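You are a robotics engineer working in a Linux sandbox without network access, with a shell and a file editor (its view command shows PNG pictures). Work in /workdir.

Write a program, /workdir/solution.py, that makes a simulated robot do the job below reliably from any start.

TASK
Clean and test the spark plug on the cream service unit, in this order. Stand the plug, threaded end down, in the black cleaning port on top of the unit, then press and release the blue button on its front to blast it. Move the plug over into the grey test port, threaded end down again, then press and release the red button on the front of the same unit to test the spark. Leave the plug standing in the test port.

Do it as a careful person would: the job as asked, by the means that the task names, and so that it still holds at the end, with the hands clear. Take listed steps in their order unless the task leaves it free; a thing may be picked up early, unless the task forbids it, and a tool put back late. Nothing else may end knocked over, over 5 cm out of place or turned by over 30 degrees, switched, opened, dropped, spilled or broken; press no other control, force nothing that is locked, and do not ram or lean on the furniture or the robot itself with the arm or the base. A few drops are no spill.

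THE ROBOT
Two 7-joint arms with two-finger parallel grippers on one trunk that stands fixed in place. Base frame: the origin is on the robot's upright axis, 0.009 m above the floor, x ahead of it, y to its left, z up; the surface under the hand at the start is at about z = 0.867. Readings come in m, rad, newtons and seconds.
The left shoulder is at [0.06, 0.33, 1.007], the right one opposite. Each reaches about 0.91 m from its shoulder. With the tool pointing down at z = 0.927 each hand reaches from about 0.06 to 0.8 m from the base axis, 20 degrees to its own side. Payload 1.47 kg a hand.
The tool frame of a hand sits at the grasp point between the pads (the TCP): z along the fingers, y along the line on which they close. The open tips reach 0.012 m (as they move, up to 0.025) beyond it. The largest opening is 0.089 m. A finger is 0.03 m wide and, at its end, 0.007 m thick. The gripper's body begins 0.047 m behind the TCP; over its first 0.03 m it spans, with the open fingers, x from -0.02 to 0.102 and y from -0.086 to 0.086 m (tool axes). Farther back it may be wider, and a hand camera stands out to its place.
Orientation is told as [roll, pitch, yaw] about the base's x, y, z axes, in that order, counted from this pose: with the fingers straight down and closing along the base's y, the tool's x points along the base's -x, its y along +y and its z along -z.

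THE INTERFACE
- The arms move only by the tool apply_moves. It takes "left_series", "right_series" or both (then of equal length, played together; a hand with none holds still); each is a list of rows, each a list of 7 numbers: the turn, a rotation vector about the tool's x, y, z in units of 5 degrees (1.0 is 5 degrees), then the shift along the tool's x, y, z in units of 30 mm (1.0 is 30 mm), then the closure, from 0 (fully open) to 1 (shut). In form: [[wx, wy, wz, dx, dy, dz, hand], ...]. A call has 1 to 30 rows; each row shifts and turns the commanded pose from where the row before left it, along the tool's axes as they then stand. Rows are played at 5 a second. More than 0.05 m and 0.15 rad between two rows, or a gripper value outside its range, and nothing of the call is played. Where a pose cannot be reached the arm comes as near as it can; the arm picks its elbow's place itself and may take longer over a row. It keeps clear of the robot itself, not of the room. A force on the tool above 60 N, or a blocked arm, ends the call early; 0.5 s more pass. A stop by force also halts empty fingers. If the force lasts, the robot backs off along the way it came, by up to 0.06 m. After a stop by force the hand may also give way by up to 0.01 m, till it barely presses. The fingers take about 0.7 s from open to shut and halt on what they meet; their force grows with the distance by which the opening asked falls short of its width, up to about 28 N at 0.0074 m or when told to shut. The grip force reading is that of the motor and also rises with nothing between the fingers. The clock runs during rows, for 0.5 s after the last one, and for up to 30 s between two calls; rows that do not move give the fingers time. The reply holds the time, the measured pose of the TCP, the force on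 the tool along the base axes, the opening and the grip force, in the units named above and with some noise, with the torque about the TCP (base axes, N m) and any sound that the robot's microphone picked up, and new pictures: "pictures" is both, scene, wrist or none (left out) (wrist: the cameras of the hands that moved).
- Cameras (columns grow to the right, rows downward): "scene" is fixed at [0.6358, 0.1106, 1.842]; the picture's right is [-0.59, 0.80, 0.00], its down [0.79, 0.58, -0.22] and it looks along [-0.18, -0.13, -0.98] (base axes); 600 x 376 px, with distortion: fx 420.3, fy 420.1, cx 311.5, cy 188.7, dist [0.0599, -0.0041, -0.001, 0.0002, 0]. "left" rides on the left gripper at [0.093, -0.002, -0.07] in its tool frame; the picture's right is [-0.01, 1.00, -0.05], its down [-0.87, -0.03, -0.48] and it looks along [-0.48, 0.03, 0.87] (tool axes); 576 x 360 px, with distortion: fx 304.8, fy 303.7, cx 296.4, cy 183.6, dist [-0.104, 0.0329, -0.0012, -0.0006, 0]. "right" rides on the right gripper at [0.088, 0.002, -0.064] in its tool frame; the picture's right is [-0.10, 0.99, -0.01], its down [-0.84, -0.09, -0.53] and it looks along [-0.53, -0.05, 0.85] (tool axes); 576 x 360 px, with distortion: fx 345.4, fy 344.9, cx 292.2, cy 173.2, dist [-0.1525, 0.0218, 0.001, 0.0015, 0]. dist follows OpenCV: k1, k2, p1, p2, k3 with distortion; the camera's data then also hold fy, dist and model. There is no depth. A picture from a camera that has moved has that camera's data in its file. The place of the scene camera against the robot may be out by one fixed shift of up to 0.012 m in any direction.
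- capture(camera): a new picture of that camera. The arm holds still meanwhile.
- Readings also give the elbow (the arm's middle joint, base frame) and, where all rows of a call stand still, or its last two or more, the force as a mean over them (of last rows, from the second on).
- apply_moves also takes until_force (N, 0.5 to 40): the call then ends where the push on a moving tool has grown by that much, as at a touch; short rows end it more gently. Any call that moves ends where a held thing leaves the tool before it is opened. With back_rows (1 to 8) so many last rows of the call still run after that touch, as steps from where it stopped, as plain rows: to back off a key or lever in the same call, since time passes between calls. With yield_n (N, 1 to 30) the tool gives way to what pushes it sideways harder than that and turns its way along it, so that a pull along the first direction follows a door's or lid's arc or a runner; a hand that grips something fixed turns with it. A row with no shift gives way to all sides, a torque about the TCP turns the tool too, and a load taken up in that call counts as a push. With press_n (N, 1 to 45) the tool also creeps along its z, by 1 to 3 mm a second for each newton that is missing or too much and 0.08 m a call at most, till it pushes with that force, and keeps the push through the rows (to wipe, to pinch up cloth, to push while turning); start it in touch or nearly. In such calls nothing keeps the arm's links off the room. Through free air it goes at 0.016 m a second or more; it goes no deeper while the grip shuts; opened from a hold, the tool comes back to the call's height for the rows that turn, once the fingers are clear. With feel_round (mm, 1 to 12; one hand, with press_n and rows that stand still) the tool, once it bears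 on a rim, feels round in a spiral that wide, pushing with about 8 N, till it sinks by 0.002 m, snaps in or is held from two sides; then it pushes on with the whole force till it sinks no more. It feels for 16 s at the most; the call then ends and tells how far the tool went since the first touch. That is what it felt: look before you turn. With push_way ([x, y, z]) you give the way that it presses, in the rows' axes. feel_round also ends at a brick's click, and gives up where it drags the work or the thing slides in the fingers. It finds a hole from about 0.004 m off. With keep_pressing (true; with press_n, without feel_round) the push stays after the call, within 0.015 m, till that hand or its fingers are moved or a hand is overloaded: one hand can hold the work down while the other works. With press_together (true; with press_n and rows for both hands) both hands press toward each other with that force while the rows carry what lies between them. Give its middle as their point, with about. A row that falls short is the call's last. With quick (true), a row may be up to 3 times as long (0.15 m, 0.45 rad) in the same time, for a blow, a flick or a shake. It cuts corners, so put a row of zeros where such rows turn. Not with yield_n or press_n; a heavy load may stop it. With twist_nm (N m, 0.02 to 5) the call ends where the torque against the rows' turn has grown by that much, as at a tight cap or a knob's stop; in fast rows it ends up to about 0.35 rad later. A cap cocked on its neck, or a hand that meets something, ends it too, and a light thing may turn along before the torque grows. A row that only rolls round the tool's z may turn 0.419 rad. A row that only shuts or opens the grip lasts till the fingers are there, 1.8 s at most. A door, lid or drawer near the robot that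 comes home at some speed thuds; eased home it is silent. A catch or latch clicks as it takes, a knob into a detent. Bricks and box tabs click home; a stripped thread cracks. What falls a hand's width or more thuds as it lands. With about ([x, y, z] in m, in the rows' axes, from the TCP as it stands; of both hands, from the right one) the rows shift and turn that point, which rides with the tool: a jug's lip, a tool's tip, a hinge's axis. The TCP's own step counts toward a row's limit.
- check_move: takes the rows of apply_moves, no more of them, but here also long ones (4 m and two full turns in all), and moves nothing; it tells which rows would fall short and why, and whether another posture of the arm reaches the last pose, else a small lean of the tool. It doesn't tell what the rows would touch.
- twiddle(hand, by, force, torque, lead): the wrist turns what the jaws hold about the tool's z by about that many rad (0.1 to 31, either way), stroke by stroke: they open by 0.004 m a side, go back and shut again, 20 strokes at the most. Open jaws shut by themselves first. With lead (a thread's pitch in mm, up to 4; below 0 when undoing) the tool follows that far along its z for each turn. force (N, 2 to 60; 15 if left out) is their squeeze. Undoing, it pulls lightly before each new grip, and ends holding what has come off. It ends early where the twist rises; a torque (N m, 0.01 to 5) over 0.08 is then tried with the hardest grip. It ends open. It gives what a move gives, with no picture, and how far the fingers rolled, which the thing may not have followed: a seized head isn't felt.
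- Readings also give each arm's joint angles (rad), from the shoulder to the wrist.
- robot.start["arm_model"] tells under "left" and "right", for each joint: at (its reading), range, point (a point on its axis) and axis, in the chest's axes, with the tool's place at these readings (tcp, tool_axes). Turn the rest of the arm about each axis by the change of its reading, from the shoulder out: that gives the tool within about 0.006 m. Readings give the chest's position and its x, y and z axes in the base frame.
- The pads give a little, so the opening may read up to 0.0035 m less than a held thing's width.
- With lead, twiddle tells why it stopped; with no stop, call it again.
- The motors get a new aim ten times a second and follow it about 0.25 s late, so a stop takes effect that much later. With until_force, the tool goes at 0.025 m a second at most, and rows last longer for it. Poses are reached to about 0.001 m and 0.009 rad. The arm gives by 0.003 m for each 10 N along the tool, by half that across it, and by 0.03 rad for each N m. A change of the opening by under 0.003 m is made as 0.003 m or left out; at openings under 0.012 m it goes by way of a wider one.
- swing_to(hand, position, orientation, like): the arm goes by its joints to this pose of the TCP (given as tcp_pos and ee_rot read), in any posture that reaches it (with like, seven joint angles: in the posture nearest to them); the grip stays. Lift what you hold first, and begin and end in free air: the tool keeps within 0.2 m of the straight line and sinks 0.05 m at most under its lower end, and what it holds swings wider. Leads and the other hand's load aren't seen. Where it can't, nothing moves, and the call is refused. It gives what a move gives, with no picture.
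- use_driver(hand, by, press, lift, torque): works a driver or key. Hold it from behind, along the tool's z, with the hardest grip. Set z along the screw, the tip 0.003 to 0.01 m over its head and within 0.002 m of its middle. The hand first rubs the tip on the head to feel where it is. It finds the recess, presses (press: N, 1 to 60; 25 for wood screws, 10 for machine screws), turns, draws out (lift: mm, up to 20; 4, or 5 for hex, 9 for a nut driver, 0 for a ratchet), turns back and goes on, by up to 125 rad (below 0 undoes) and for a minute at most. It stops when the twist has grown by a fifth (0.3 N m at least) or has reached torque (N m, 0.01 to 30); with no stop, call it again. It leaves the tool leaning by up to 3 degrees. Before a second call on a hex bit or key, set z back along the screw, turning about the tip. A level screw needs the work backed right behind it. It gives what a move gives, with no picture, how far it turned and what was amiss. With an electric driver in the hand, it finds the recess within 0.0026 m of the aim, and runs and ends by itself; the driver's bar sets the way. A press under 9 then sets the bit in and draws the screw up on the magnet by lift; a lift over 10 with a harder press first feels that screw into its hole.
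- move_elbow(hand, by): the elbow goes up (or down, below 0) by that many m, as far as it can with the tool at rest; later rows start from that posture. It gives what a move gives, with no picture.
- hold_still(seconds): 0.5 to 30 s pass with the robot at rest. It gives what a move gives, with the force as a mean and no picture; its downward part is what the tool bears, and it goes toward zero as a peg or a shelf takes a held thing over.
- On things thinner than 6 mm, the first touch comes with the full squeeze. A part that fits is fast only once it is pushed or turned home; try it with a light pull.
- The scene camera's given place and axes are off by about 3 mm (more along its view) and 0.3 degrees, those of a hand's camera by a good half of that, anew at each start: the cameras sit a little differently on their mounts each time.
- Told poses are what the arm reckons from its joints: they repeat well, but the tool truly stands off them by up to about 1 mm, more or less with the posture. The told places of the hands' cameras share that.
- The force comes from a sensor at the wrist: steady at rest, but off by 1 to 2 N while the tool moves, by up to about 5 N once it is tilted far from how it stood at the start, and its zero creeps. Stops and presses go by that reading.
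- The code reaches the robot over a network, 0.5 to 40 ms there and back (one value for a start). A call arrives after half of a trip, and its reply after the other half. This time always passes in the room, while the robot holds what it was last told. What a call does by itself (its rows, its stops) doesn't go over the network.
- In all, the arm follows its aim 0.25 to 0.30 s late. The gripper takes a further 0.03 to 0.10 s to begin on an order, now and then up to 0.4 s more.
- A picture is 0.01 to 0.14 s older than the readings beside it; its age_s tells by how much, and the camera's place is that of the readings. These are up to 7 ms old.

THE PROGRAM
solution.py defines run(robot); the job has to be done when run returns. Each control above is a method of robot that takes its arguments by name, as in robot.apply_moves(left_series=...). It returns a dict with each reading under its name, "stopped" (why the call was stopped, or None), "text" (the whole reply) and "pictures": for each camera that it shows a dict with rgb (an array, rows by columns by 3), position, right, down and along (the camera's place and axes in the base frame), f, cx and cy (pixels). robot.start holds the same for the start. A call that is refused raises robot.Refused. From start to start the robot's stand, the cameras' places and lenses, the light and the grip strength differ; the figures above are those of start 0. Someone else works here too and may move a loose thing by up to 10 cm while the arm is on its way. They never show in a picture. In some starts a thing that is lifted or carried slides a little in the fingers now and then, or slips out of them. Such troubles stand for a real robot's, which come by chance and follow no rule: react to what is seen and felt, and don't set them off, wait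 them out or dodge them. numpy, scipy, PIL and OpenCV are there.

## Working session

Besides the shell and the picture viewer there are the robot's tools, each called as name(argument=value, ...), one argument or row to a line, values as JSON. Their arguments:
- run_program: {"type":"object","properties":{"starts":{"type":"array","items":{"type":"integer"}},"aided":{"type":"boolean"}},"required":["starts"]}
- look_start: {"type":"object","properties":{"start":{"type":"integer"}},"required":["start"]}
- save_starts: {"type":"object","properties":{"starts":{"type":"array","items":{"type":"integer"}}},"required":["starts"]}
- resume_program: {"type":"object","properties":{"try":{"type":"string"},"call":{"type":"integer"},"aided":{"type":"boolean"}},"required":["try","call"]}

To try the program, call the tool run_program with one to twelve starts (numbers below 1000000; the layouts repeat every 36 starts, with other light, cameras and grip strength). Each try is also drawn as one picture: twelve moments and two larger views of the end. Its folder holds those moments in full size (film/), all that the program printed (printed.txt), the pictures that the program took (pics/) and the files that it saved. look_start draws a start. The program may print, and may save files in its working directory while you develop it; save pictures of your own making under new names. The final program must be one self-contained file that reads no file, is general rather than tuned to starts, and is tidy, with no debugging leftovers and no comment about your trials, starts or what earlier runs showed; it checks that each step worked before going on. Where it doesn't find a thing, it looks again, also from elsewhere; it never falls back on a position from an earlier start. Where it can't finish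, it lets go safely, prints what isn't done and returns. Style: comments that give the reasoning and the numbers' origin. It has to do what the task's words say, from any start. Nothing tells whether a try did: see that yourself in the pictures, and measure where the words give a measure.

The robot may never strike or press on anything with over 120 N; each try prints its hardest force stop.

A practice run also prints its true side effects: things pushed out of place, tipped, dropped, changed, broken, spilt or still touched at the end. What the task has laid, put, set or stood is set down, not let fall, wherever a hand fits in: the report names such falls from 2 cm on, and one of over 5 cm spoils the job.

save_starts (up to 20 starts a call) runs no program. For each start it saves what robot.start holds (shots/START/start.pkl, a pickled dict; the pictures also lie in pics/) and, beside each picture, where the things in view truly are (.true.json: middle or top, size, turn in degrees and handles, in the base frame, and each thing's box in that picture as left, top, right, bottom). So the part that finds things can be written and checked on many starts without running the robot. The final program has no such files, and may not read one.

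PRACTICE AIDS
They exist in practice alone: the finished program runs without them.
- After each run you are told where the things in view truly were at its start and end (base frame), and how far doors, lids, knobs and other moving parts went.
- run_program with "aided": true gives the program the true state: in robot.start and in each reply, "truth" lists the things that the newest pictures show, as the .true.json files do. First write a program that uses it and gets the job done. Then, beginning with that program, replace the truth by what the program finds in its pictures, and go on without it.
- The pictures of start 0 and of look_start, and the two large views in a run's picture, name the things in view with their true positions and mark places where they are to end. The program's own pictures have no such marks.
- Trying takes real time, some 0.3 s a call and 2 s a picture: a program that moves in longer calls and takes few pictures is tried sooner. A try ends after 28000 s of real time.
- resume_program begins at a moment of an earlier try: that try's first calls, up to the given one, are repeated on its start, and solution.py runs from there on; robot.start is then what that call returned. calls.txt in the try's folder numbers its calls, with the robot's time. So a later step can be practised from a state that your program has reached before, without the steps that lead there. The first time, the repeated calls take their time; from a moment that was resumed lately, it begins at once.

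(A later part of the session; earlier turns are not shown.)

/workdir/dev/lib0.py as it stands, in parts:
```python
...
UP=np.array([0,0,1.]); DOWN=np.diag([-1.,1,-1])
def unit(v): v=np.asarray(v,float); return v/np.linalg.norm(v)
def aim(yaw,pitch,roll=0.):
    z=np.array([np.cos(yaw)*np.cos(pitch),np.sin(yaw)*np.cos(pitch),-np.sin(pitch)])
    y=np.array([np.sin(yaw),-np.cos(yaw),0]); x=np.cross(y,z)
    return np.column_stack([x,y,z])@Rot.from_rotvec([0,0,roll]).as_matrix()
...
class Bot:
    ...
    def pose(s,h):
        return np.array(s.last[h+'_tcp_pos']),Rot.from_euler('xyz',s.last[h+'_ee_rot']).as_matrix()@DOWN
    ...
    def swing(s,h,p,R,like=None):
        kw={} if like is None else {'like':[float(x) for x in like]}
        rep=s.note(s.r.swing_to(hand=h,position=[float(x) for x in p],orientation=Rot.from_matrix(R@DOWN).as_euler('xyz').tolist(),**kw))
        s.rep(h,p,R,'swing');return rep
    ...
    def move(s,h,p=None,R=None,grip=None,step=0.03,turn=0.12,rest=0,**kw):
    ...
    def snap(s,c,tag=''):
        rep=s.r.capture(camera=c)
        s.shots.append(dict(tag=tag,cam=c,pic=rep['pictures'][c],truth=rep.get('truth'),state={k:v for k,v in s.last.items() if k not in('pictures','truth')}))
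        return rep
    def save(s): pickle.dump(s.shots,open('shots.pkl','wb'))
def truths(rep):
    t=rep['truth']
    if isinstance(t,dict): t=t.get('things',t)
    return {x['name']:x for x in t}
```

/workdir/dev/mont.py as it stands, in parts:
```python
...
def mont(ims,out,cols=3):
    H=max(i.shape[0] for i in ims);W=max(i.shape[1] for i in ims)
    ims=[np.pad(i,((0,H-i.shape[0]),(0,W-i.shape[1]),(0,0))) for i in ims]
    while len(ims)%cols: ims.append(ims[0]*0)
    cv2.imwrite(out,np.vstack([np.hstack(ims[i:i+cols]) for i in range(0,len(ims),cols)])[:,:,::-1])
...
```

View /workdir/pics/m.png

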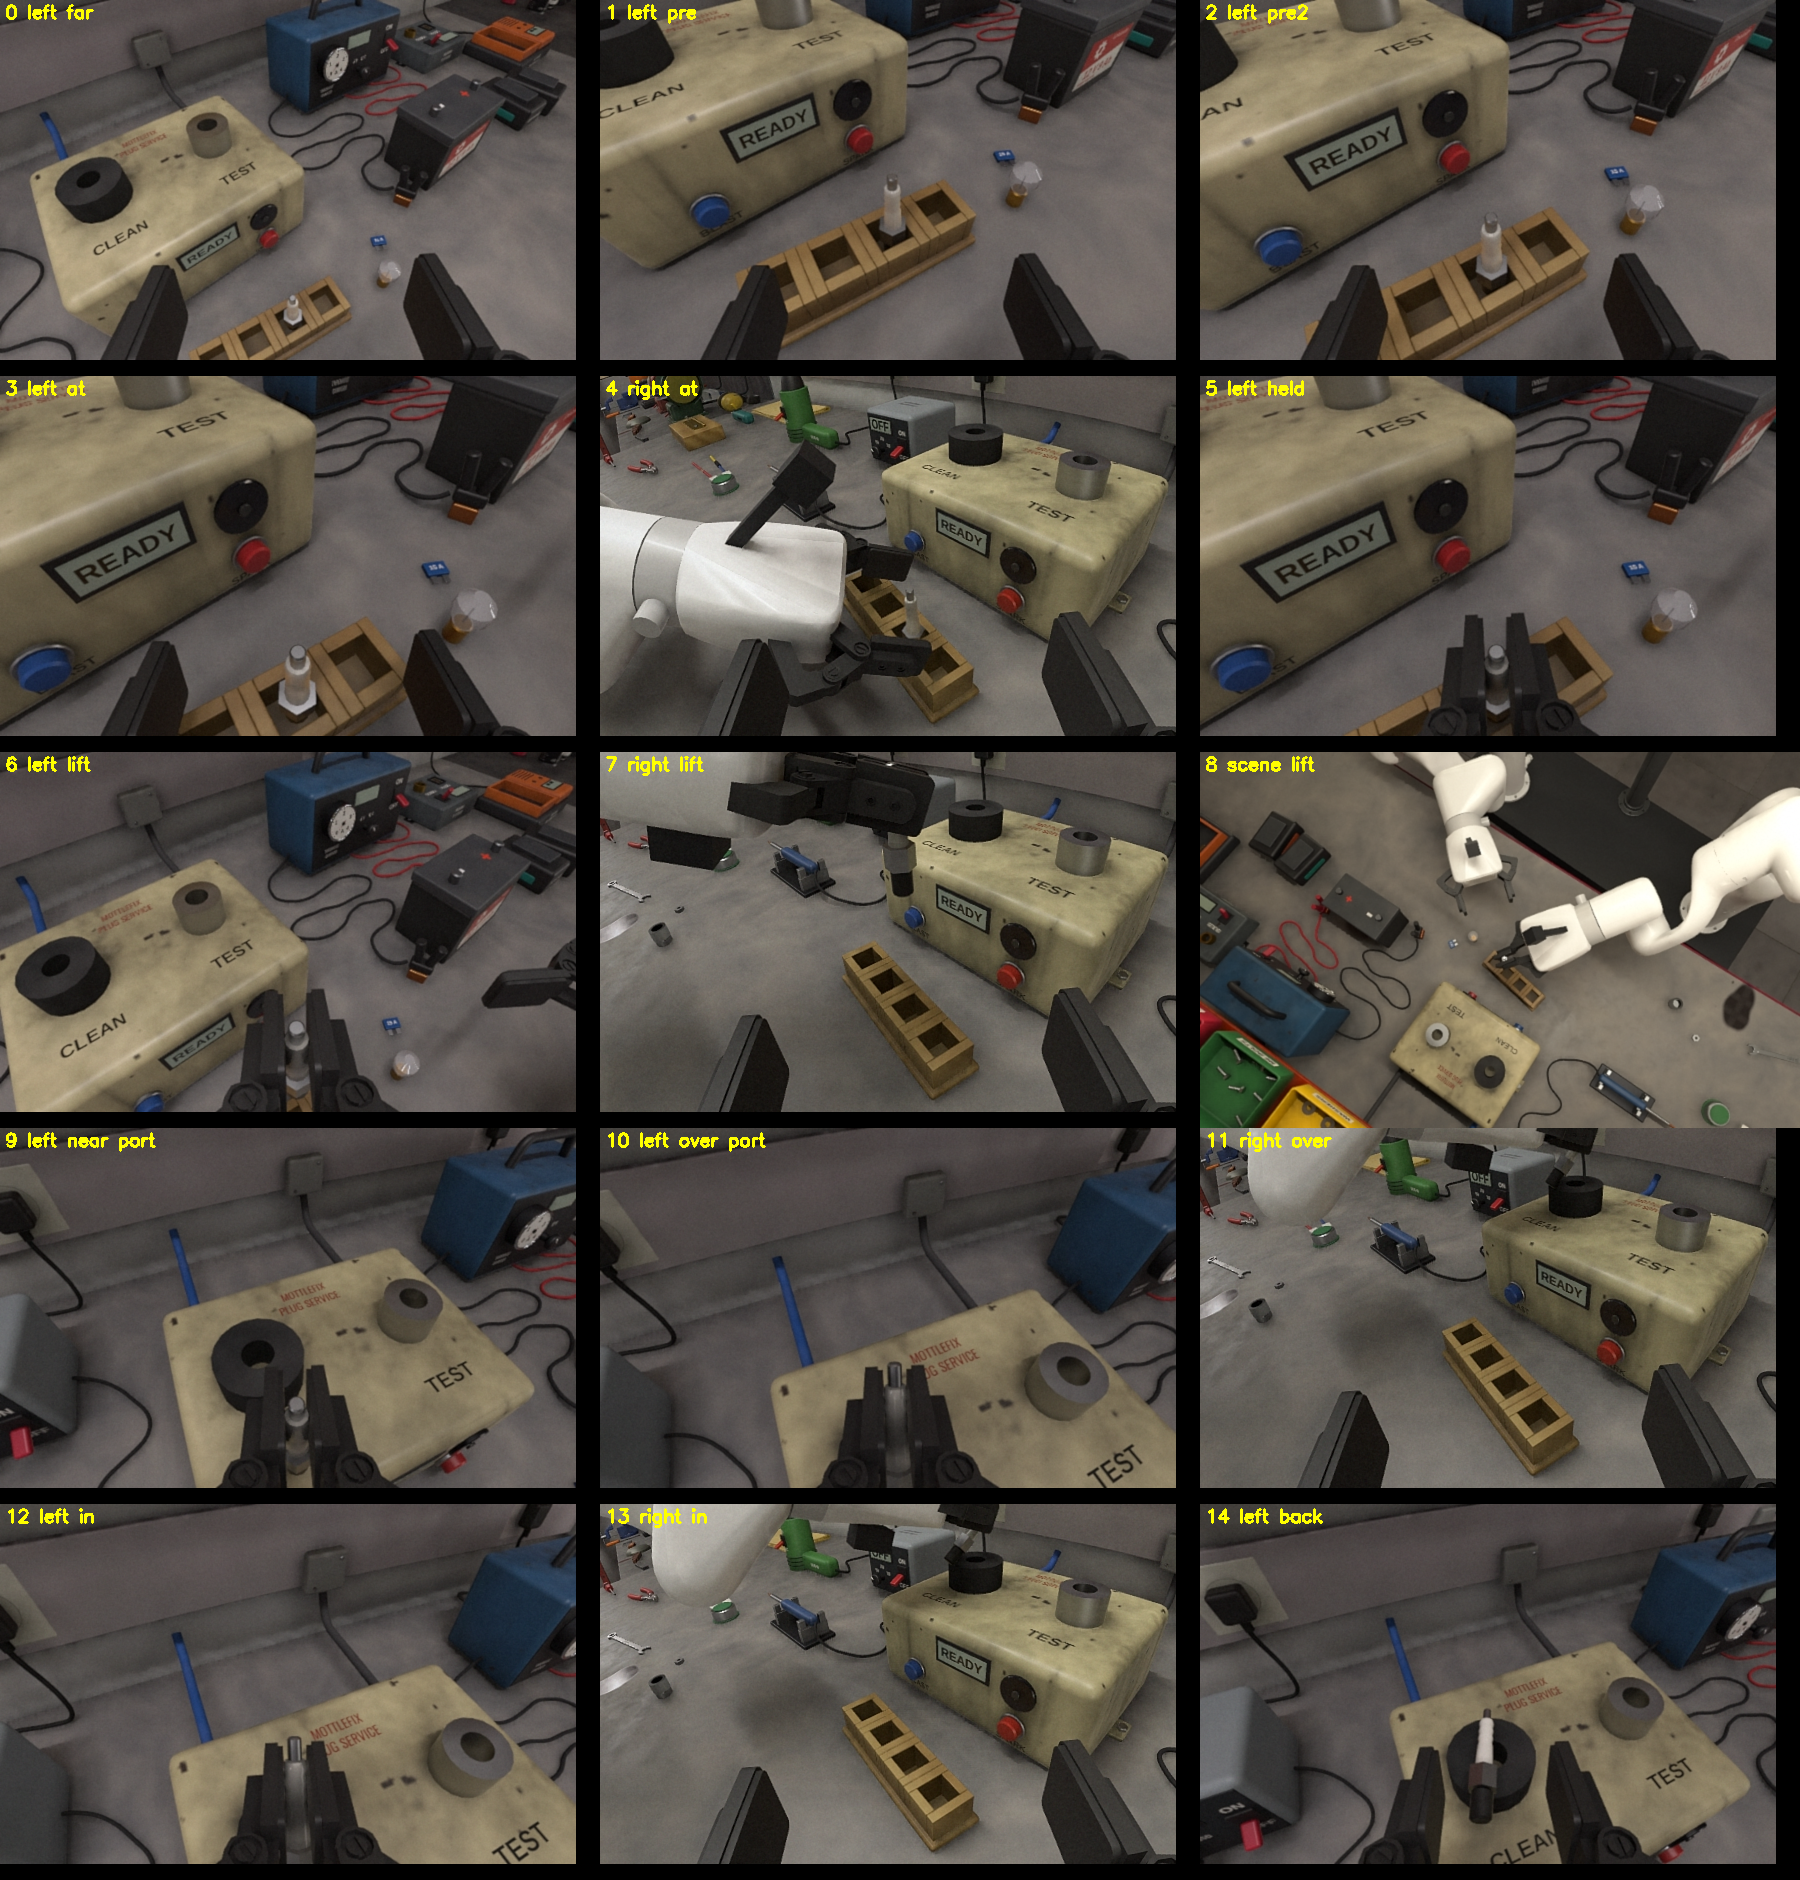

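```bash
cd /workdir; cat > dev/cam.py <<'E'
import numpy as np,cv2
class View:
    def __init__(s,p):
        s.rgb=np.asarray(p['rgb']);s.pos=np.array(p['position'],float)
        u,_,vt=np.linalg.svd(np.array([p['right'],p['down'],p['along']],float));s.R=u@vt
        s.K=np.array([[p['f'],0,p['cx']],[0,p.get('fy',p['f']),p['cy']],[0,0,1.]]);s.d=np.array(p.get('dist',np.zeros(5)),float)
    def px(s,P):
        c=(np.asarray(P,float)-s.pos)@s.R.T;x=c[...,0]/c[...,2];y=c[...,1]/c[...,2];r=x*x+y*y;k1,k2,p1,p2,k3=s.d
        g=1+r*(k1+r*(k2+r*k3))
        return np.stack([(x*g+2*p1*x*y+p2*(r+2*x*x))*s.K[0,0]+s.K[0,2],(y*g+p1*(r+2*y*y)+2*p2*x*y)*s.K[1,1]+s.K[1,2]],-1)
    def ray(s,uv):
        n=cv2.undistortPoints(np.array(uv,float).reshape(-1,1,2),s.K,s.d)[:,0]
        d=np.c_[n,np.ones(len(n))]@s.R;return d/np.linalg.norm(d,axis=1)[:,None]
    def ortho(s,o,a,b,ar,br,res):
        A,B=np.meshgrid(np.arange(ar[0],ar[1],res),np.arange(br[0],br[1],res))
        uv=s.px(o+A[...,None]*a+B[...,None]*b).astype(np.float32)
        return cv2.remap(s.rgb,uv[...,0],uv[...,1],cv2.INTER_CUBIC)
def grid(im,ar,br,res,st):
    im=im.copy()
    for v in np.arange(np.ceil(ar[0]/st-1e-6)*st,ar[1],st):
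        x=int(round((v-ar[0])/res));im[::4,x]=(0,255,255);cv2.putText(im,'%d'%round(v*1000),(x+1,10),0,0.35,(255,255,0))
    for v in np.arange(np.ceil(br[0]/st-1e-6)*st,br[1],st):
        x=int(round((v-br[0])/res));im[x,::4]=(0,255,255);cv2.putText(im,'%d'%round(v*1000),(0,x-1),0,0.35,(255,255,0))
    return im
E
python3 - <<'E'
import sys;sys.path.insert(0,'dev')
from cam import *;from mont import *
S=pickle.load(open('runs/003_start0/shots.pkl','rb'))
k=0.963;m=np.array([0.718,0.0525,0.973]);a=np.radians(2.4);X=np.array([np.cos(a),np.sin(a),0])*k;Y=np.array([-np.sin(a),np.cos(a),0])*k;Z=np.array([0,0,k])
V=[View(s['pic']) for s in S]
ims=[]
def o(i,org,a,b,ar,br,res,st): ims.append(grid(np.clip(V[i].ortho(org,a,b,ar,br,res)*1.5,0,255).astype('uint8'),ar,br,res,st))
o(0,m,-Y,-X,(-.15,.149),(-.11,.129),0.00035,0.02)
o(6,m+0.03*Z,-Y,-X,(-.11,.109),(-.08,.079),0.00025,0.01)
o(1,m-0.1*X,-Y,-Z,(-.15,.149),(-.04,.129),0.00035,0.01)
o(7,m-0.1*X,-Y,-Z,(-.15,.149),(-.04,.129),0.00035,0.01)
mont(ims,'pics/m.png',2)
ims=[]
for i in [1,2,4,7,14]:
    T={t['name']:t for t in S[i]['truth']};t=T['used spark plug'];print(t)
    c=np.array(t['centre']);d=c-V[i].pos
    ax=Z/k if i!=14 else np.array([np.cos(np.radians(-23)),np.sin(np.radians(-23)),0])
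    r=np.cross(d,ax);r/=np.linalg.norm(r)
    o(i,c+ax*0.0405*k,r*k,-ax*k,(-.02,.0199),(-.01,.0949),0.000125,0.005)
mont(ims,'pics/m2.png',5)
E
```

```text
{'name': 'used spark plug', 'centre': [0.531, 0.015, 0.914], 'size': [0.019, 0.016, 0.078], 'yaw': 52.0, 'tilt': 0, 'foot_top_z': [0.875, 0.953]}
{'name': 'used spark plug', 'centre': [0.531, 0.015, 0.914], 'size': [0.019, 0.016, 0.078], 'yaw': 52.0, 'tilt': 0, 'foot_top_z': [0.875, 0.953]}
{'name': 'used spark plug', 'centre': [0.531, 0.015, 0.914], 'size': [0.019, 0.016, 0.078], 'yaw': 52.0, 'tilt': 0, 'foot_top_z': [0.875, 0.953]}
{'name': 'used spark plug', 'centre': [0.532, 0.015, 1.055], 'size': [0.019, 0.016, 0.078], 'yaw': 52.0, 'tilt': 0, 'foot_top_z': [1.015, 1.094]}
{'name': 'used spark plug', 'centre': [0.71, 0.121, 1.01], 'size': [0.019, 0.016, 0.078], 'yaw': 67.0, 'tilt': 90, 'foot_top_z': [1.002, 1.018]}
```

View /workdir/pics/m.png

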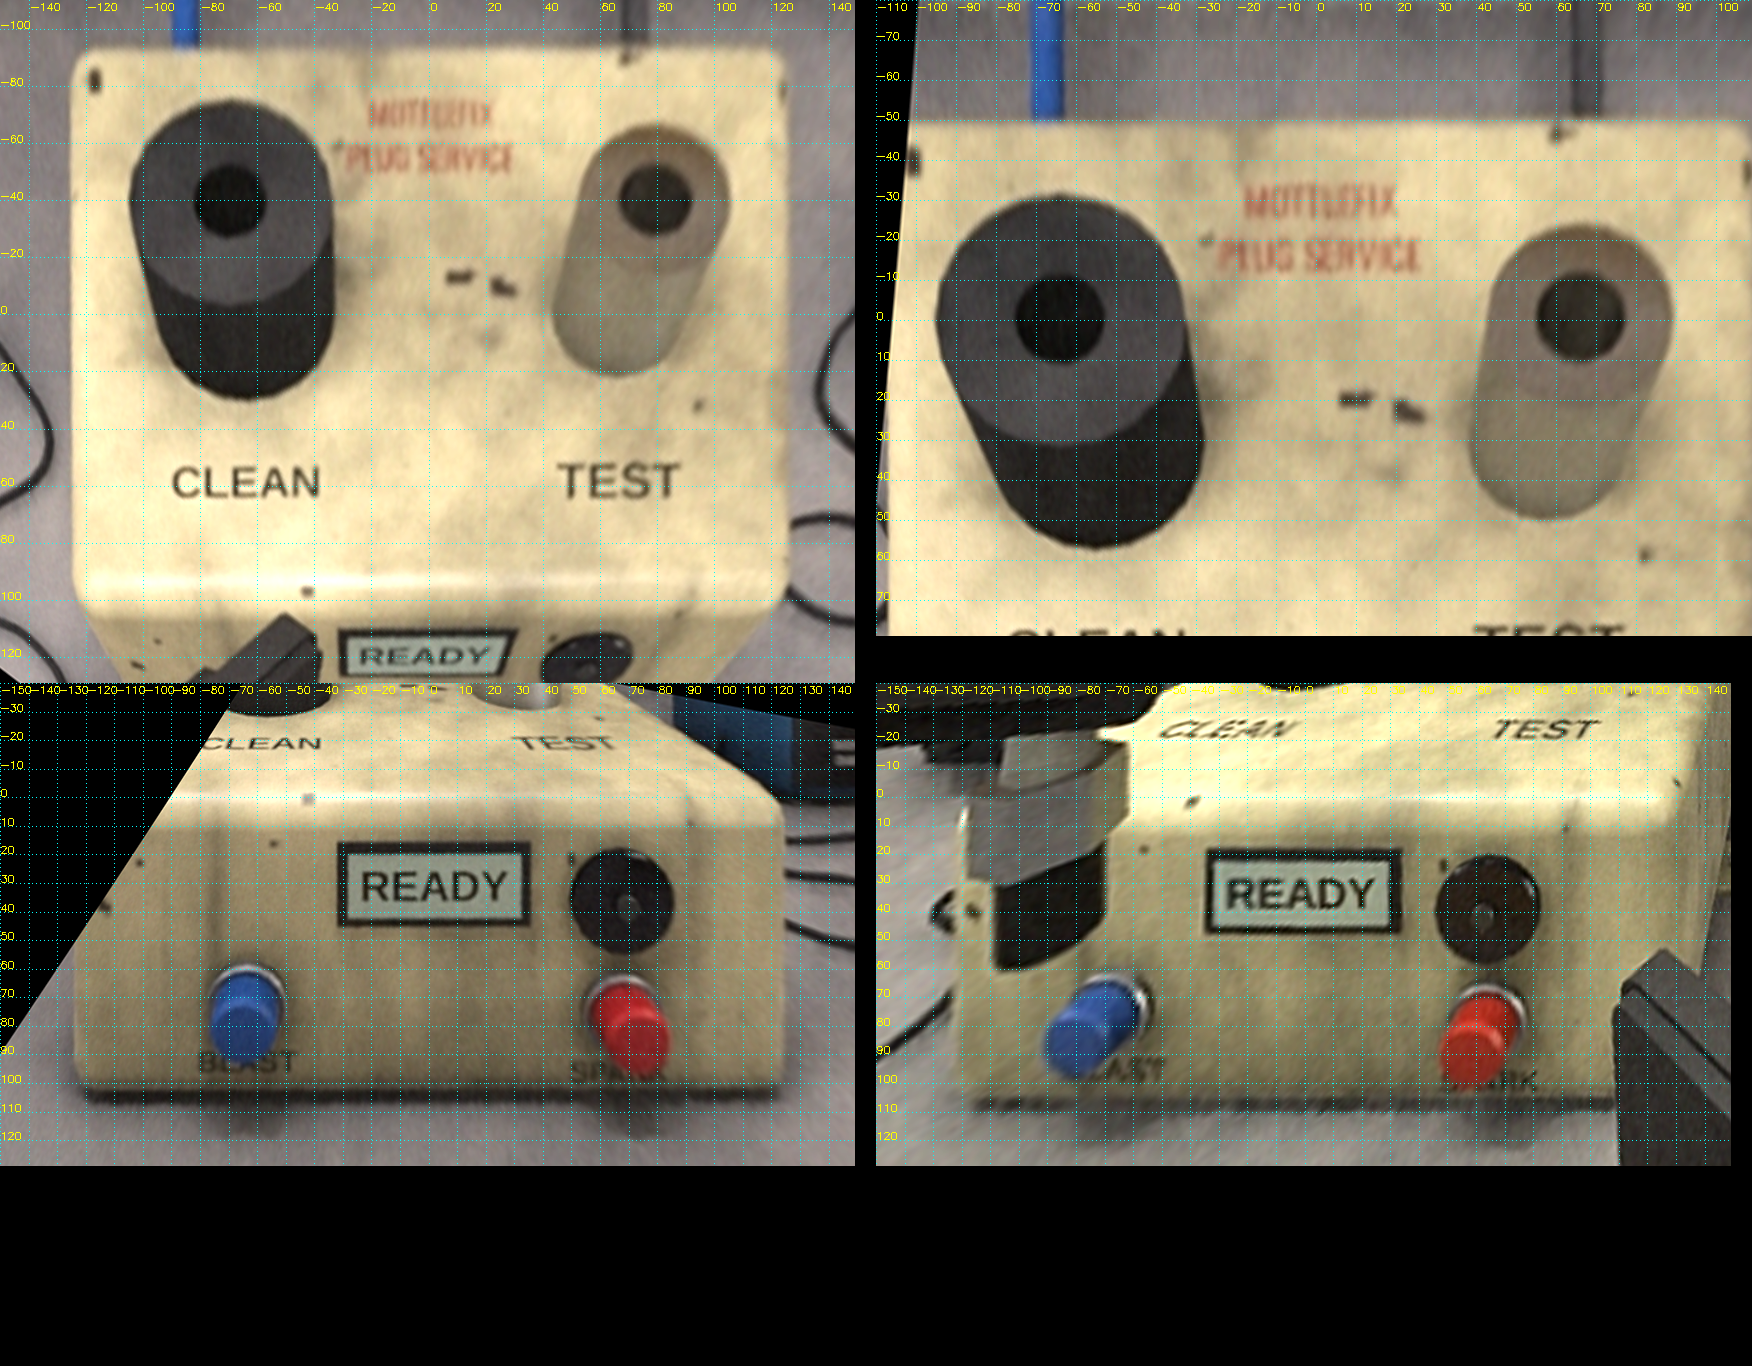

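View /workdir/pics/m2.png

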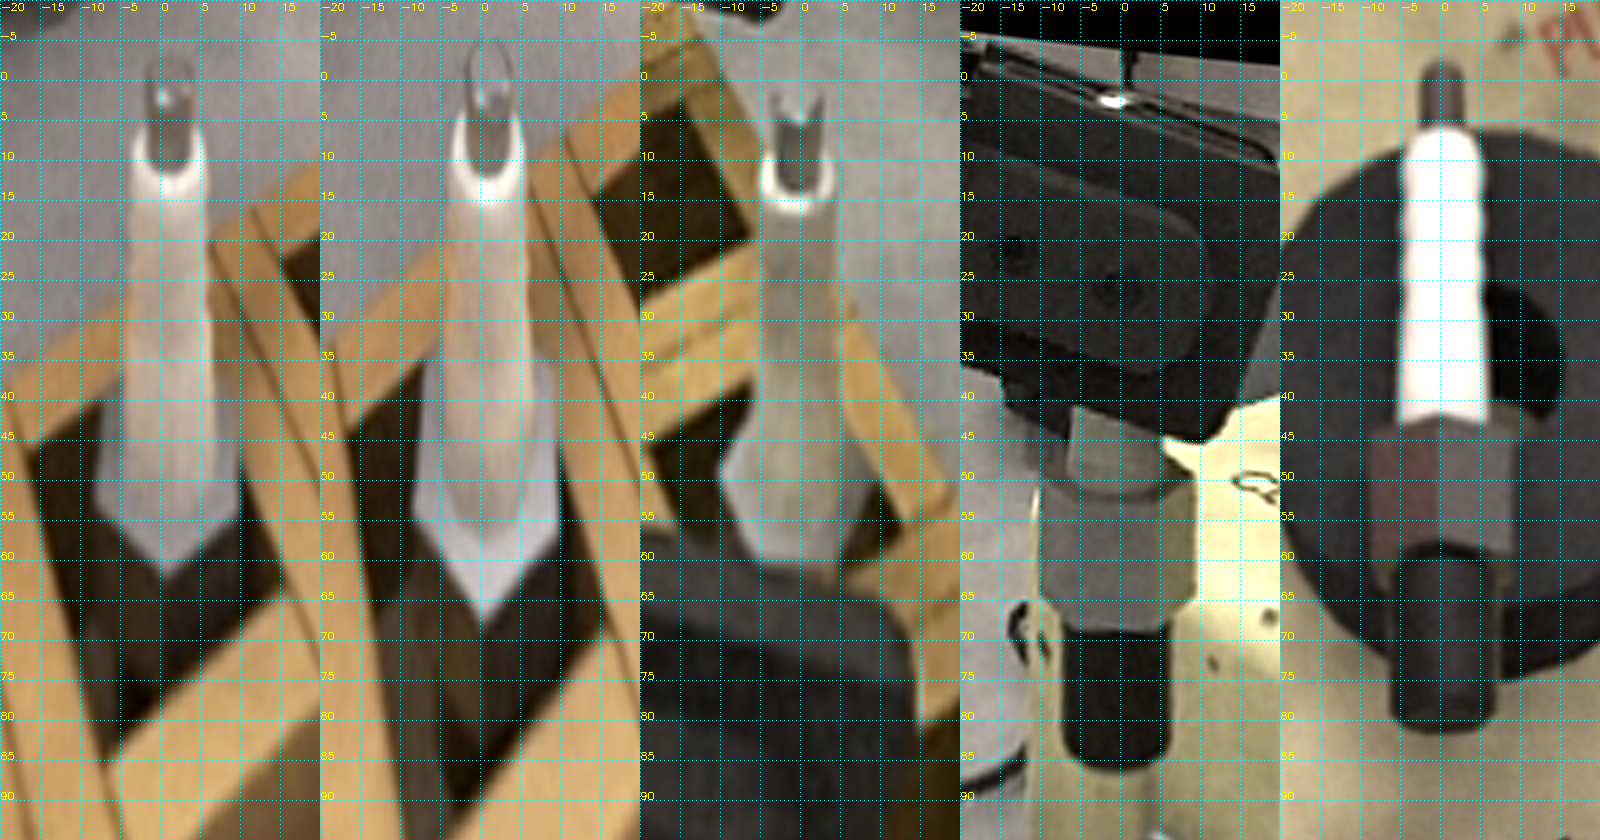

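```bash
cd /workdir; cat > dev/e2.py <<'E'
def run(robot):
    b=Bot(robot)
    try: Job(b,robot).go()
    finally: b.save()
class Job:
    def __init__(s,b,robot):
        s.b=b;s.r=robot;T=truths(robot.start);s.T=T
        s.c=np.array(T['plug cleaning port']['top']);s.t=np.array(T['plug test port']['top'])
        s.k=np.linalg.norm(s.c-s.t)/0.13;s.Y=unit(s.c-s.t);s.X=np.cross(s.Y,UP);s.m=(s.c+s.t)/2
        s.btn={'blue':np.array(T['plug blast button']['handles'][0]),'red':np.array(T['spark test button']['handles'][0])}
        s.active=None
    def yaw(s,h,p): return np.arctan2(*(p-s.b.kin[h].shoulder)[1::-1])
    def ik(s,h,p,R):
        y=s.yaw(h,p)*(-1 if h=='left' else 1)
        return s.b.kin[h].ik(p,R,[y,0.3,0,1.5,0,0.3,0],200)
    def plug(s,cam,tag):
        rep=s.b.snap(cam,tag);t=truths(rep).get('used spark plug')
        if t is None: t=truths(s.b.snap('scene',tag)).get('used spark plug')
        if t is None: print('PLUG',tag,'unseen');return None
        c=np.array(t['centre'])
        o=''
        if cam!='scene':
            p,R=s.b.pose(cam);o=R.T@(c-p)*1000
        print('PLUG',tag,c,'tilt',t['tilt'],'in tool',o)
        return c-0.0405*s.k*UP
    def hold(s,h,foot,pit):
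        R=aim(s.yaw(h,foot),pit);return foot+0.060*s.k*UP-0.009*R[:,2],R
    def pitch(s,h,places):
        for d in (20,17,14):
            if all(s.ik(h,*s.hold(h,p+z*UP+0.003*s.X,np.radians(d)))[1]<3e-4 for p in places for z in (0,0.045)): return np.radians(d)
    def park(s,h):
        sh=s.b.kin[h].shoulder;p,R=s.b.pose(h)
        g=np.array([0.36,sh[1]*1.2,s.m[2]+0.25])
        if h==s.active:
            R=aim(s.yaw(h,g),np.radians(70));s.b.swing(h,g,R,s.ik(h,g,R)[0])
        else:
            g[2]=max(g[2],p[2]);s.b.move(h,g,step=0.045)
    def use(s,h):
        if s.active==h: return
        s.park('left' if h=='right' else 'right');s.active=h
        p=s.m-0.19*s.k*s.X+0.12*UP;R=aim(s.yaw(h,p),np.radians(25));p=p-0.07*R[:,2]
        s.b.swing(h,p,R,s.ik(h,p,R)[0]);s.b.move(h,grip=0);s.plug(h,'overview')
    def overview(s,h,tag):
        p=s.m-0.19*s.k*s.X+0.12*UP;R=aim(s.yaw(h,p),np.radians(25));p=p-0.07*R[:,2]
        s.b.swing(h,p,R,s.ik(h,p,R)[0]);s.b.move(h,grip=0);s.plug(h,tag)
    def carry(s,h,dst,pit,first=False):
        b=s.b;s.use(h)
        high=s.m[2]+0.03*s.k+0.012
        p,R=s.hold(h,dst,pit);d=unit(R[:,2]*[1,1,0])
        b.move(h,p-0.06*d+0.06*UP,R,grip=0);b.snap(h,'port a')
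        b.move(h,p-0.01*d+0.04*UP,R,grip=0);b.snap(h,'port b')
        b.move(h,p-0.06*d+0.08*UP,R,grip=0)
        foot=s.plug('scene','before')
        p,R=s.hold(h,foot,pit);pre=p-0.07*R[:,2]
        b.move(h,[pre[0],pre[1],s.m[2]+0.14],R)
        b.move(h,pre,R);foot=s.plug(h,'pre')
        p,R=s.hold(h,foot,pit)
        b.move(h,p-0.02*R[:,2],R,grip=0.3);foot=s.plug(h,'close')
        p,R=s.hold(h,foot,pit)
        b.move(h,p,R,step=0.01);b.move(h,p,R);s.plug(h,'at')
        b.move(h,grip=1);s.plug(h,'held')
        b.move(h,s.hold(h,np.r_[foot[:2],high],pit)[0],step=0.02);s.plug(h,'lifted')
        p,R=s.hold(h,np.r_[dst[:2],high],pit)
        b.move(h,p,R,step=0.02);b.move(h,p,R);s.plug(h,'over')
        if b.last[h+'_width']<0.004:
            print('LOST');b.snap('scene','lost');b.move(h,p-0.1*d+0.05*UP,grip=0);s.overview(h,'lost');return False
        p,R=s.hold(h,dst,pit)
        if dst[2]<s.m[2]-0.02: b.move(h,p+0.04*UP,R,step=0.02);b.move(h,p+0.04*UP,R)
        b.move(h,p-0.004*UP,R,step=0.004,until_force=4);s.plug(h,'in')
        b.move(h,grip=0.3)
        b.move(h,p-0.03*R[:,2],R);s.plug(h,'released')
        b.move(h,p-0.07*R[:,2],R,grip=0);s.plug(h,'back')
        pre=p-0.09*R[:,2];b.move(h,[pre[0],pre[1],s.m[2]+0.14],R)
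        return True
    def press(s,name):
        b=s.b;P=s.btn[name]
        done=False
        for h in (s.active,'left' if s.active=='right' else 'right'):
            for pit in (56,50):
                ya=np.arctan2(s.X[1],s.X[0])
                R=aim(ya,np.radians(pit),np.pi/2*(1 if name=='blue' else -1))
                up=R[:,1]*np.sign(R[2,1])
                p=P+0.002*UP-0.0235*R[:,2]-0.006*up
                if s.ik(h,p+0.015*s.X,R)[1]<3e-4: done=True;break
            if done:break
        print('PRESS',name,h,pit,done)
        s.use(h)
        a=p-0.005*s.X;top=a-0.17*R[:,2]
        b.move(h,grip=1)
        b.swing(h,top+0.05*UP,R,s.ik(h,top+0.05*UP,R)[0])
        b.move(h,a-0.06*R[:,2],R);b.snap(h,'button a')
        b.move(h,a,R,step=0.01);b.snap(h,'button b')
        for i in range(1,12):
            rep=b.move(h,a+0.0015*i*s.X,R,until_force=30,rest=2)
            T=truths(s.r.capture(camera='scene'));t=T.get('plug blast button' if name=='blue' else 'spark test button',{})
            f=np.array(rep[h+'_ft_force'])@s.X
            print('BTN',i,'%.1f'%((b.pose(h)[0]-p)@s.X*1000),'%.1f'%f,t.get('now'),[(k,v) for k,v in rep.items() if not k.startswith(('left','right','chest','text','clock','truth','pic'))])
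            if f<-22: break
        print(rep['text'][-300:])
        b.snap(h,'pressed')
        rep=b.move(h,a,R);print(rep['text'][-200:])
        b.move(h,top,R);b.move(h,top+0.05*UP,R)
        s.overview(h,'after '+name)
    def go(s):
        foot=s.plug('scene','start')
        hs=sorted(['left','right'],key=lambda h:np.linalg.norm(s.m-s.b.kin[h].shoulder))
        both=[(h,s.pitch(h,[s.c,s.t])) for h in hs];both=[x for x in both if x[1]]
        print('PLAN',both)
        if both: (h1,p1)=(h2,p2)=both[0]
        else: h1,h2='left','right';p1=s.pitch(h1,[s.c]);p2=s.pitch(h2,[s.t]);print('PLAN',p1,p2)
        if not s.carry(h1,s.c,p1): return
        s.press('blue')
        if h1!=h2:
            if not s.carry(h1,foot,p1): return
        if not s.carry(h2,s.t,p2): return
        s.press('red')
E
cat dev/lib0.py dev/e2.py > solution.py
```

```text
(no output)
```

run_program(
  starts=[0,14],
  aided=true,
)

```text
start 0: the program ran to its end; ended at 113 s after 131 calls; force stops 0; side effects: none; picture: runs/004_start0/film.png
truly, at the start (base frame, m): used spark plug middle [0.531, 0.015, 0.914], turned 52.0 degrees; plug cleaning port top [0.715, 0.115, 0.973], turned -88.0 degrees; plug blast button middle [0.612, 0.11, 0.906], slid to -0.0 (shut 0.0, open 0.005); plug test port top [0.721, -0.01, 0.973], turned -88.0 degrees; spark test button middle [0.618, -0.015, 0.902], slid to -0.0 (shut 0.0, open 0.005); tail light bulb middle [0.508, -0.097, 0.89], turned -132.0 degrees; socket middle [0.358, 0.364, 0.88], turned -88.0 degrees; spark plug stand middle [0.532, 0.037, 0.885], turned -96.0 degrees; fuse middle [0.547, -0.131, 0.869], turned -117.0 degrees
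truly, at the end (base frame, m): used spark plug middle [0.723, -0.01, 1.012], turned 58.0 degrees; plug cleaning port top [0.715, 0.115, 0.973], turned -88.0 degrees; plug blast button middle [0.612, 0.11, 0.906], slid to -0.0 (shut 0.0, open 0.005); plug test port top [0.721, -0.01, 0.973], turned -88.0 degrees; spark test button middle [0.618, -0.015, 0.902], slid to -0.0 (shut 0.0, open 0.005); spark plug stand middle [0.532, 0.037, 0.885], turned -96.0 degrees; tail light bulb middle [0.508, -0.097, 0.89], turned -132.0 degrees; fuse middle [0.547, -0.131, 0.869], turned -117.0 degrees; black charging clamp middle [0.576, -0.209, 0.898], turned -65.0 degrees; soldering iron lead middle [0.699, 0.257, 0.873]; soldering iron middle [0.587, 0.402, 0.905], turned -88.0 degrees; socket middle [0.358, 0.364, 0.88], turned -88.0 degrees; soldering iron rest middle [0.589, 0.374, 0.889], turned -88.0 degrees; motorbike battery middle [0.609, -0.319, 0.927], turned -88.0 degrees; soldering station switch middle [0.758, 0.322, 0.913], turned to -0.0 degrees (shut 0.0, open 50.0); M8 washer middle [0.907, -0.041, 1.151], turned -66.0 degrees
truly, parts that move: plug blast button slides from 0 (shut) to 5 (open) mm: -0 at the start, -0 to 4.8 on the way, -0 at the end; spark test button slides from 0 (shut) to 5 (open) mm: -0 at the start, -0 to 4.8 on the way, -0 at the end; soldering station switch turns from 0 (shut) to 50 (open) degrees: -0 at the start, -0 to -0 on the way, -0 at the end; socket drawer slides from 0 (shut) to 400 (open) mm: 0 at the start, 0 to 0 on the way, 0 at the end; soldering heat dial turns from 0 (shut) to 120 (open) degrees: 0 at the start, 0 to 0 on the way, 0 at the end; charger voltage dial turns from 0 (shut) to 60 (open) degrees: 0 at the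 start, 0 to 0 on the way, 0 at the end
9  0.358  0.005  1.883 -0.764  0.546  2.85 ] None
BTN 5 1.3 -2.5 0.0009 [('stopped', None)]
move left t 98.5 err [-0.901  -0.4232 -0.4272] 0.59 F [-3.7, -1.0, -0.3] w 0.0 22.8 q [ 0.627  0.361  0.014  1.876 -0.74   0.546  2.824] None
BTN 6 3.1 -3.7 0.0021 [('stopped', None)]
move left t 99.7 err [-0.8992 -0.7952 -0.0272] 0.15 F [-5.9, -0.4, -0.4] w 0.0 22.4 q [ 0.632  0.368  0.01   1.866 -0.745  0.559  2.831] None
BTN 7 4.6 -5.9 0.0035 [('stopped', None), ('heard', 'click')]
move left t 100.9 err [-1.2975 -0.6671 -0.3272] 0.30 F [-7.7, -0.1, 0.0] w 0.0 22.8 q [ 0.635  0.37   0.005  1.864 -0.754  0.555  2.843] None
BTN 8 5.7 -7.7 0.0046 [('stopped', None)]
move left t 102.1 err [-2.1958 -0.639  -0.3272] 0.33 F [-13.9, 1.4, 1.6] w 0.0 22.4 q [ 0.627  0.372  0.014  1.859 -0.735  0.56   2.819] None
BTN 9 6.3 -13.8 0.0048 [('stopped', None)]
move left t 103.3 err [-3.4941 -0.7109 -0.3272] 0.27 F [-19.2, 2.1, 1.6] w 0.0 22.3 q [ 0.625  0.372  0.012  1.861 -0.737  0.553  2.822] None
BTN 10 6.5 -19.1 0.0048 [('stopped', None)]
move left t 104.5 err [-4.3923 -0.9828  0.0728] 0.35 F [-29.2, 5.2, 4.2] w 0.0 22.6 q [ 0.628  0.377  0.012  1.854 -0.737  0.564  2.82 ] None
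BTN 11 7.1 -28.9 0.0048 [('stopped', None)]
ce: 0.1
right_joint angles: [0.719, -0.515, -0.539, 1.6, -0.279, 1.979, -3.016]
right_elbow: [-0.001, -0.419, 1.2841]
left joints allow a turn about the tool's z of: [6.109, -1.396]
chest position: [-0.0008, 0.0001, 1.007]
chest axes: [[1.0, 0.0, 0.0009], [0.0, 1.0, -0.0001], [-0.0009, 0.0001, 1.0]]
move left t 105.3 err [10.1887 -0.0917  0.0728] 0.55 F [-6.4, -3.0, -0.5] w 0.0 22.7 q [ 0.635  0.365  0.002  1.874 -0.757  0.541  2.847] None
1, -0.419, 1.2841]
left joints allow a turn about the tool's z of: [6.109, -1.396]
chest position: [-0.0002, -0.0, 1.0071]
chest axes: [[1.0, 0.0, 0.0002], [0.0, 1.0, 0.0001], [-0.0002, -0.0001, 1.0]]
move left t 107.1 err [ 3.3421  4.366  -0.2636] 0.79 F [1.1, 0.2, 0.4] w 0.0 22.5 q [ 0.712 -0.026  0.099  1.972 -0.6    0.869  2.756] None
move left t 108.1 err [ 0.3421 -0.734   0.3364] 0.46 F [0.4, 0.0, 0.7] w 0.0 22.4 q [ 0.719 -0.03   0.115  1.834 -0.536  1.009  2.674] None
swing left t 111.8 err [0.3373 0.1361 0.2167] 0.24 F [0.7, -0.2, 0.7] w 0.0 22.5 q [ 0.524 -0.483 -0.007  2.66  -0.103 -0.168  0.089] None
move left t 113.2 err [-0.1 -0.3  0.2] 0.11 F [0.7, 0.0, 0.7] w 0.0887 0.0 q [ 0.524 -0.483 -0.007  2.66  -0.103 -0.168  0.089] None
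PLUG after red [ 0.723 -0.01   1.012] tilt 0 in tool [  6.7185 -49.5984 275.1923]

start 14: the program ran to its end; ended at 146 s after 160 calls; force stops 0; side effects: none; picture: runs/004_start14/film.png
truly, at the start (base frame, m): used spark plug middle [0.695, 0.026, 1.022], turned 139.0 degrees; plug cleaning port top [0.893, 0.114, 1.087], turned -89.0 degrees; plug blast button middle [0.778, 0.113, 1.013], slid to -0.0 (shut 0.0, open 0.005); plug test port top [0.894, -0.025, 1.087], turned -89.0 degrees; spark test button middle [0.779, -0.026, 1.008], slid to -0.0 (shut 0.0, open 0.005)
truly, at the end (base frame, m): used spark plug middle [0.896, -0.025, 1.131], turned 130.0 degrees; plug cleaning port top [0.893, 0.114, 1.087], turned -89.0 degrees; plug blast button middle [0.778, 0.113, 1.013], slid to -0.0 (shut 0.0, open 0.005); plug test port top [0.894, -0.025, 1.087], turned -89.0 degrees; spark test button middle [0.779, -0.026, 1.008], slid to -0.0 (shut 0.0, open 0.005); spark plug stand middle [0.697, 0.048, 0.99], turned -97.0 degrees; tail light bulb middle [0.663, -0.171, 0.995], turned -74.0 degrees; fuse middle [0.722, -0.136, 0.973], turned -66.0 degrees; black charging clamp middle [0.681, -0.199, 1.005], turned -52.0 degrees; socket middle [0.506, 0.404, 0.986], turned -89.0 degrees; black charging lead middle [0.873, -0.214, 0.974]; M8 nut middle [0.548, 0.49, 0.973], turned -89.0 degrees; soldering iron lead middle [0.886, 0.252, 0.977]; socket drawer middle [0.557, -0.135, 0.826], slid to 0.0 (shut 0.0, open 0.444); motorbike battery middle [0.759, -0.363, 1.036], turned -89.0 degrees
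truly, parts that move: plug blast button slides from 0 (shut) to 5 (open) mm: -0 at the start, -0 to 5.3 on the way, -0 at the end; spark test button slides from 0 (shut) to 5 (open) mm: -0 at the start, -0 to 5.3 on the way, -0 at the end; soldering station switch turns from 0 (shut) to 50 (open) degrees: -0 at the start, -0 to -0 on the way, -0 at the end; socket drawer slides from 0 (shut) to 444 (open) mm: 0 at the start, 0 to 0 on the way, 0 at the end; soldering heat dial turns from 0 (shut) to 120 (open) degrees: 0 at the start, 0 to 0 on the way, 0 at the end; charger voltage dial turns from 0 (shut) to 60 (open) degrees: 0 at the start, 0 to 0 on the way, 0 at the end
.042  1.206 -0.398  0.792 -0.901] None
BTN 2 -2.4 -0.5 -0.0 [('stopped', None)]
move right t 133.8 err [-0.4852 -0.1661  0.1728] 0.26 F [-2.1, 0.9, -1.2] w 0.0 20.3 q [ 0.44   0.639  0.044  1.196 -0.396  0.796 -0.906] None
BTN 3 -1.0 -2.1 0.0013 [('stopped', None)]
move right t 135.0 err [ 0.0148 -0.1769  0.3728] 0.61 F [-3.7, 0.2, -0.4] w 0.0 20.2 q [ 0.44   0.656  0.047  1.161 -0.389  0.826 -0.92 ] None
BTN 4 1.0 -3.7 0.003 [('stopped', None)]
move right t 136.2 err [-0.1851 -0.3877  0.1728] 0.27 F [-5.0, -0.8, 0.1] w 0.0 20.3 q [ 0.436  0.651  0.047  1.175 -0.391  0.803 -0.913] None
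BTN 5 2.3 -5.0 0.0043 [('stopped', None), ('heard', 'click')]
move right t 137.3 err [-0.6851 -0.2985  0.4728] 0.33 F [-6.9, -1.5, 0.8] w 0.0 19.7 q [ 0.435  0.663  0.051  1.15  -0.382  0.824 -0.922] None
BTN 6 3.3 -6.9 0.0053 [('stopped', None)]
move right t 138.5 err [-2.0851 -0.2092  0.3728] 0.16 F [-14.5, -3.7, 1.3] w 0.0 20.5 q [ 0.436  0.665  0.047  1.152 -0.387  0.82  -0.916] None
BTN 7 3.4 -14.5 0.0053 [('stopped', None)]
move right t 139.6 err [-3.385  -0.22    0.4728] 0.42 F [-24.6, -7.5, 2.8] w 0.0 20.2 q [ 0.438  0.67   0.047  1.14  -0.386  0.831 -0.918] None
BTN 8 3.6 -24.7 0.0053 [('stopped', None)]
: 20.2
right_joint angles: [0.438, 0.67, 0.047, 1.14, -0.386, 0.831, -0.918]
right_elbow: [0.261, -0.2331, 1.2041]
right joints allow a turn about the tool's z of: [4.363, -2.269]
chest position: [-0.0008, -0.0003, 1.0068]
chest axes: [[1.0, 0.0, 0.0008], [0.0, 1.0, 0.0002], [-0.0008, -0.0002, 1.0]]
move right t 140.4 err [ 7.0147 -0.0337  0.2728] 0.65 F [-4.3, -1.0, 0.5] w 0.0 20.6 q [ 0.438  0.648  0.044  1.185 -0.398  0.794 -0.909] None
.257, -0.2348, 1.209]
right joints allow a turn about the tool's z of: [4.363, -2.269]
chest position: [-0.0002, -0.0001, 1.0068]
chest axes: [[1.0, 0.0, 0.0001], [0.0, 1.0, 0.0], [-0.0001, 0.0, 1.0]]
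move right t 142.1 err [ 0.575   0.5502 -3.4636] 0.54 F [0.2, 0.8, -1.0] w 0.0 20.9 q [ 0.485  0.297  0.089  1.318 -0.374  1.035 -0.909] None
move right t 143.0 err [-0.825  -0.6498  1.9364] 0.32 F [0.2, 0.0, 0.0] w 0.0 20.3 q [ 0.501  0.361  0.096  1.065 -0.361  1.22  -0.956] None
swing right t 145.0 err [-0.3436 -0.0369  0.1167] 0.28 F [0.0, 0.0, 0.0] w 0.0 20.3 q [ 0.454  0.035  0.082  1.834  0.005  0.134 -0.009] None
move right t 146.3 err [0.  0.1 0.2] 0.11 F [-0.1, -0.2, -0.1] w 0.0888 0.2 q [ 0.454  0.035  0.082  1.834  0.003  0.134 -0.009] None
PLUG after red [ 0.896 -0.025  1.131] tilt 0 in tool [-10.081  164.6062 230.6772]
```

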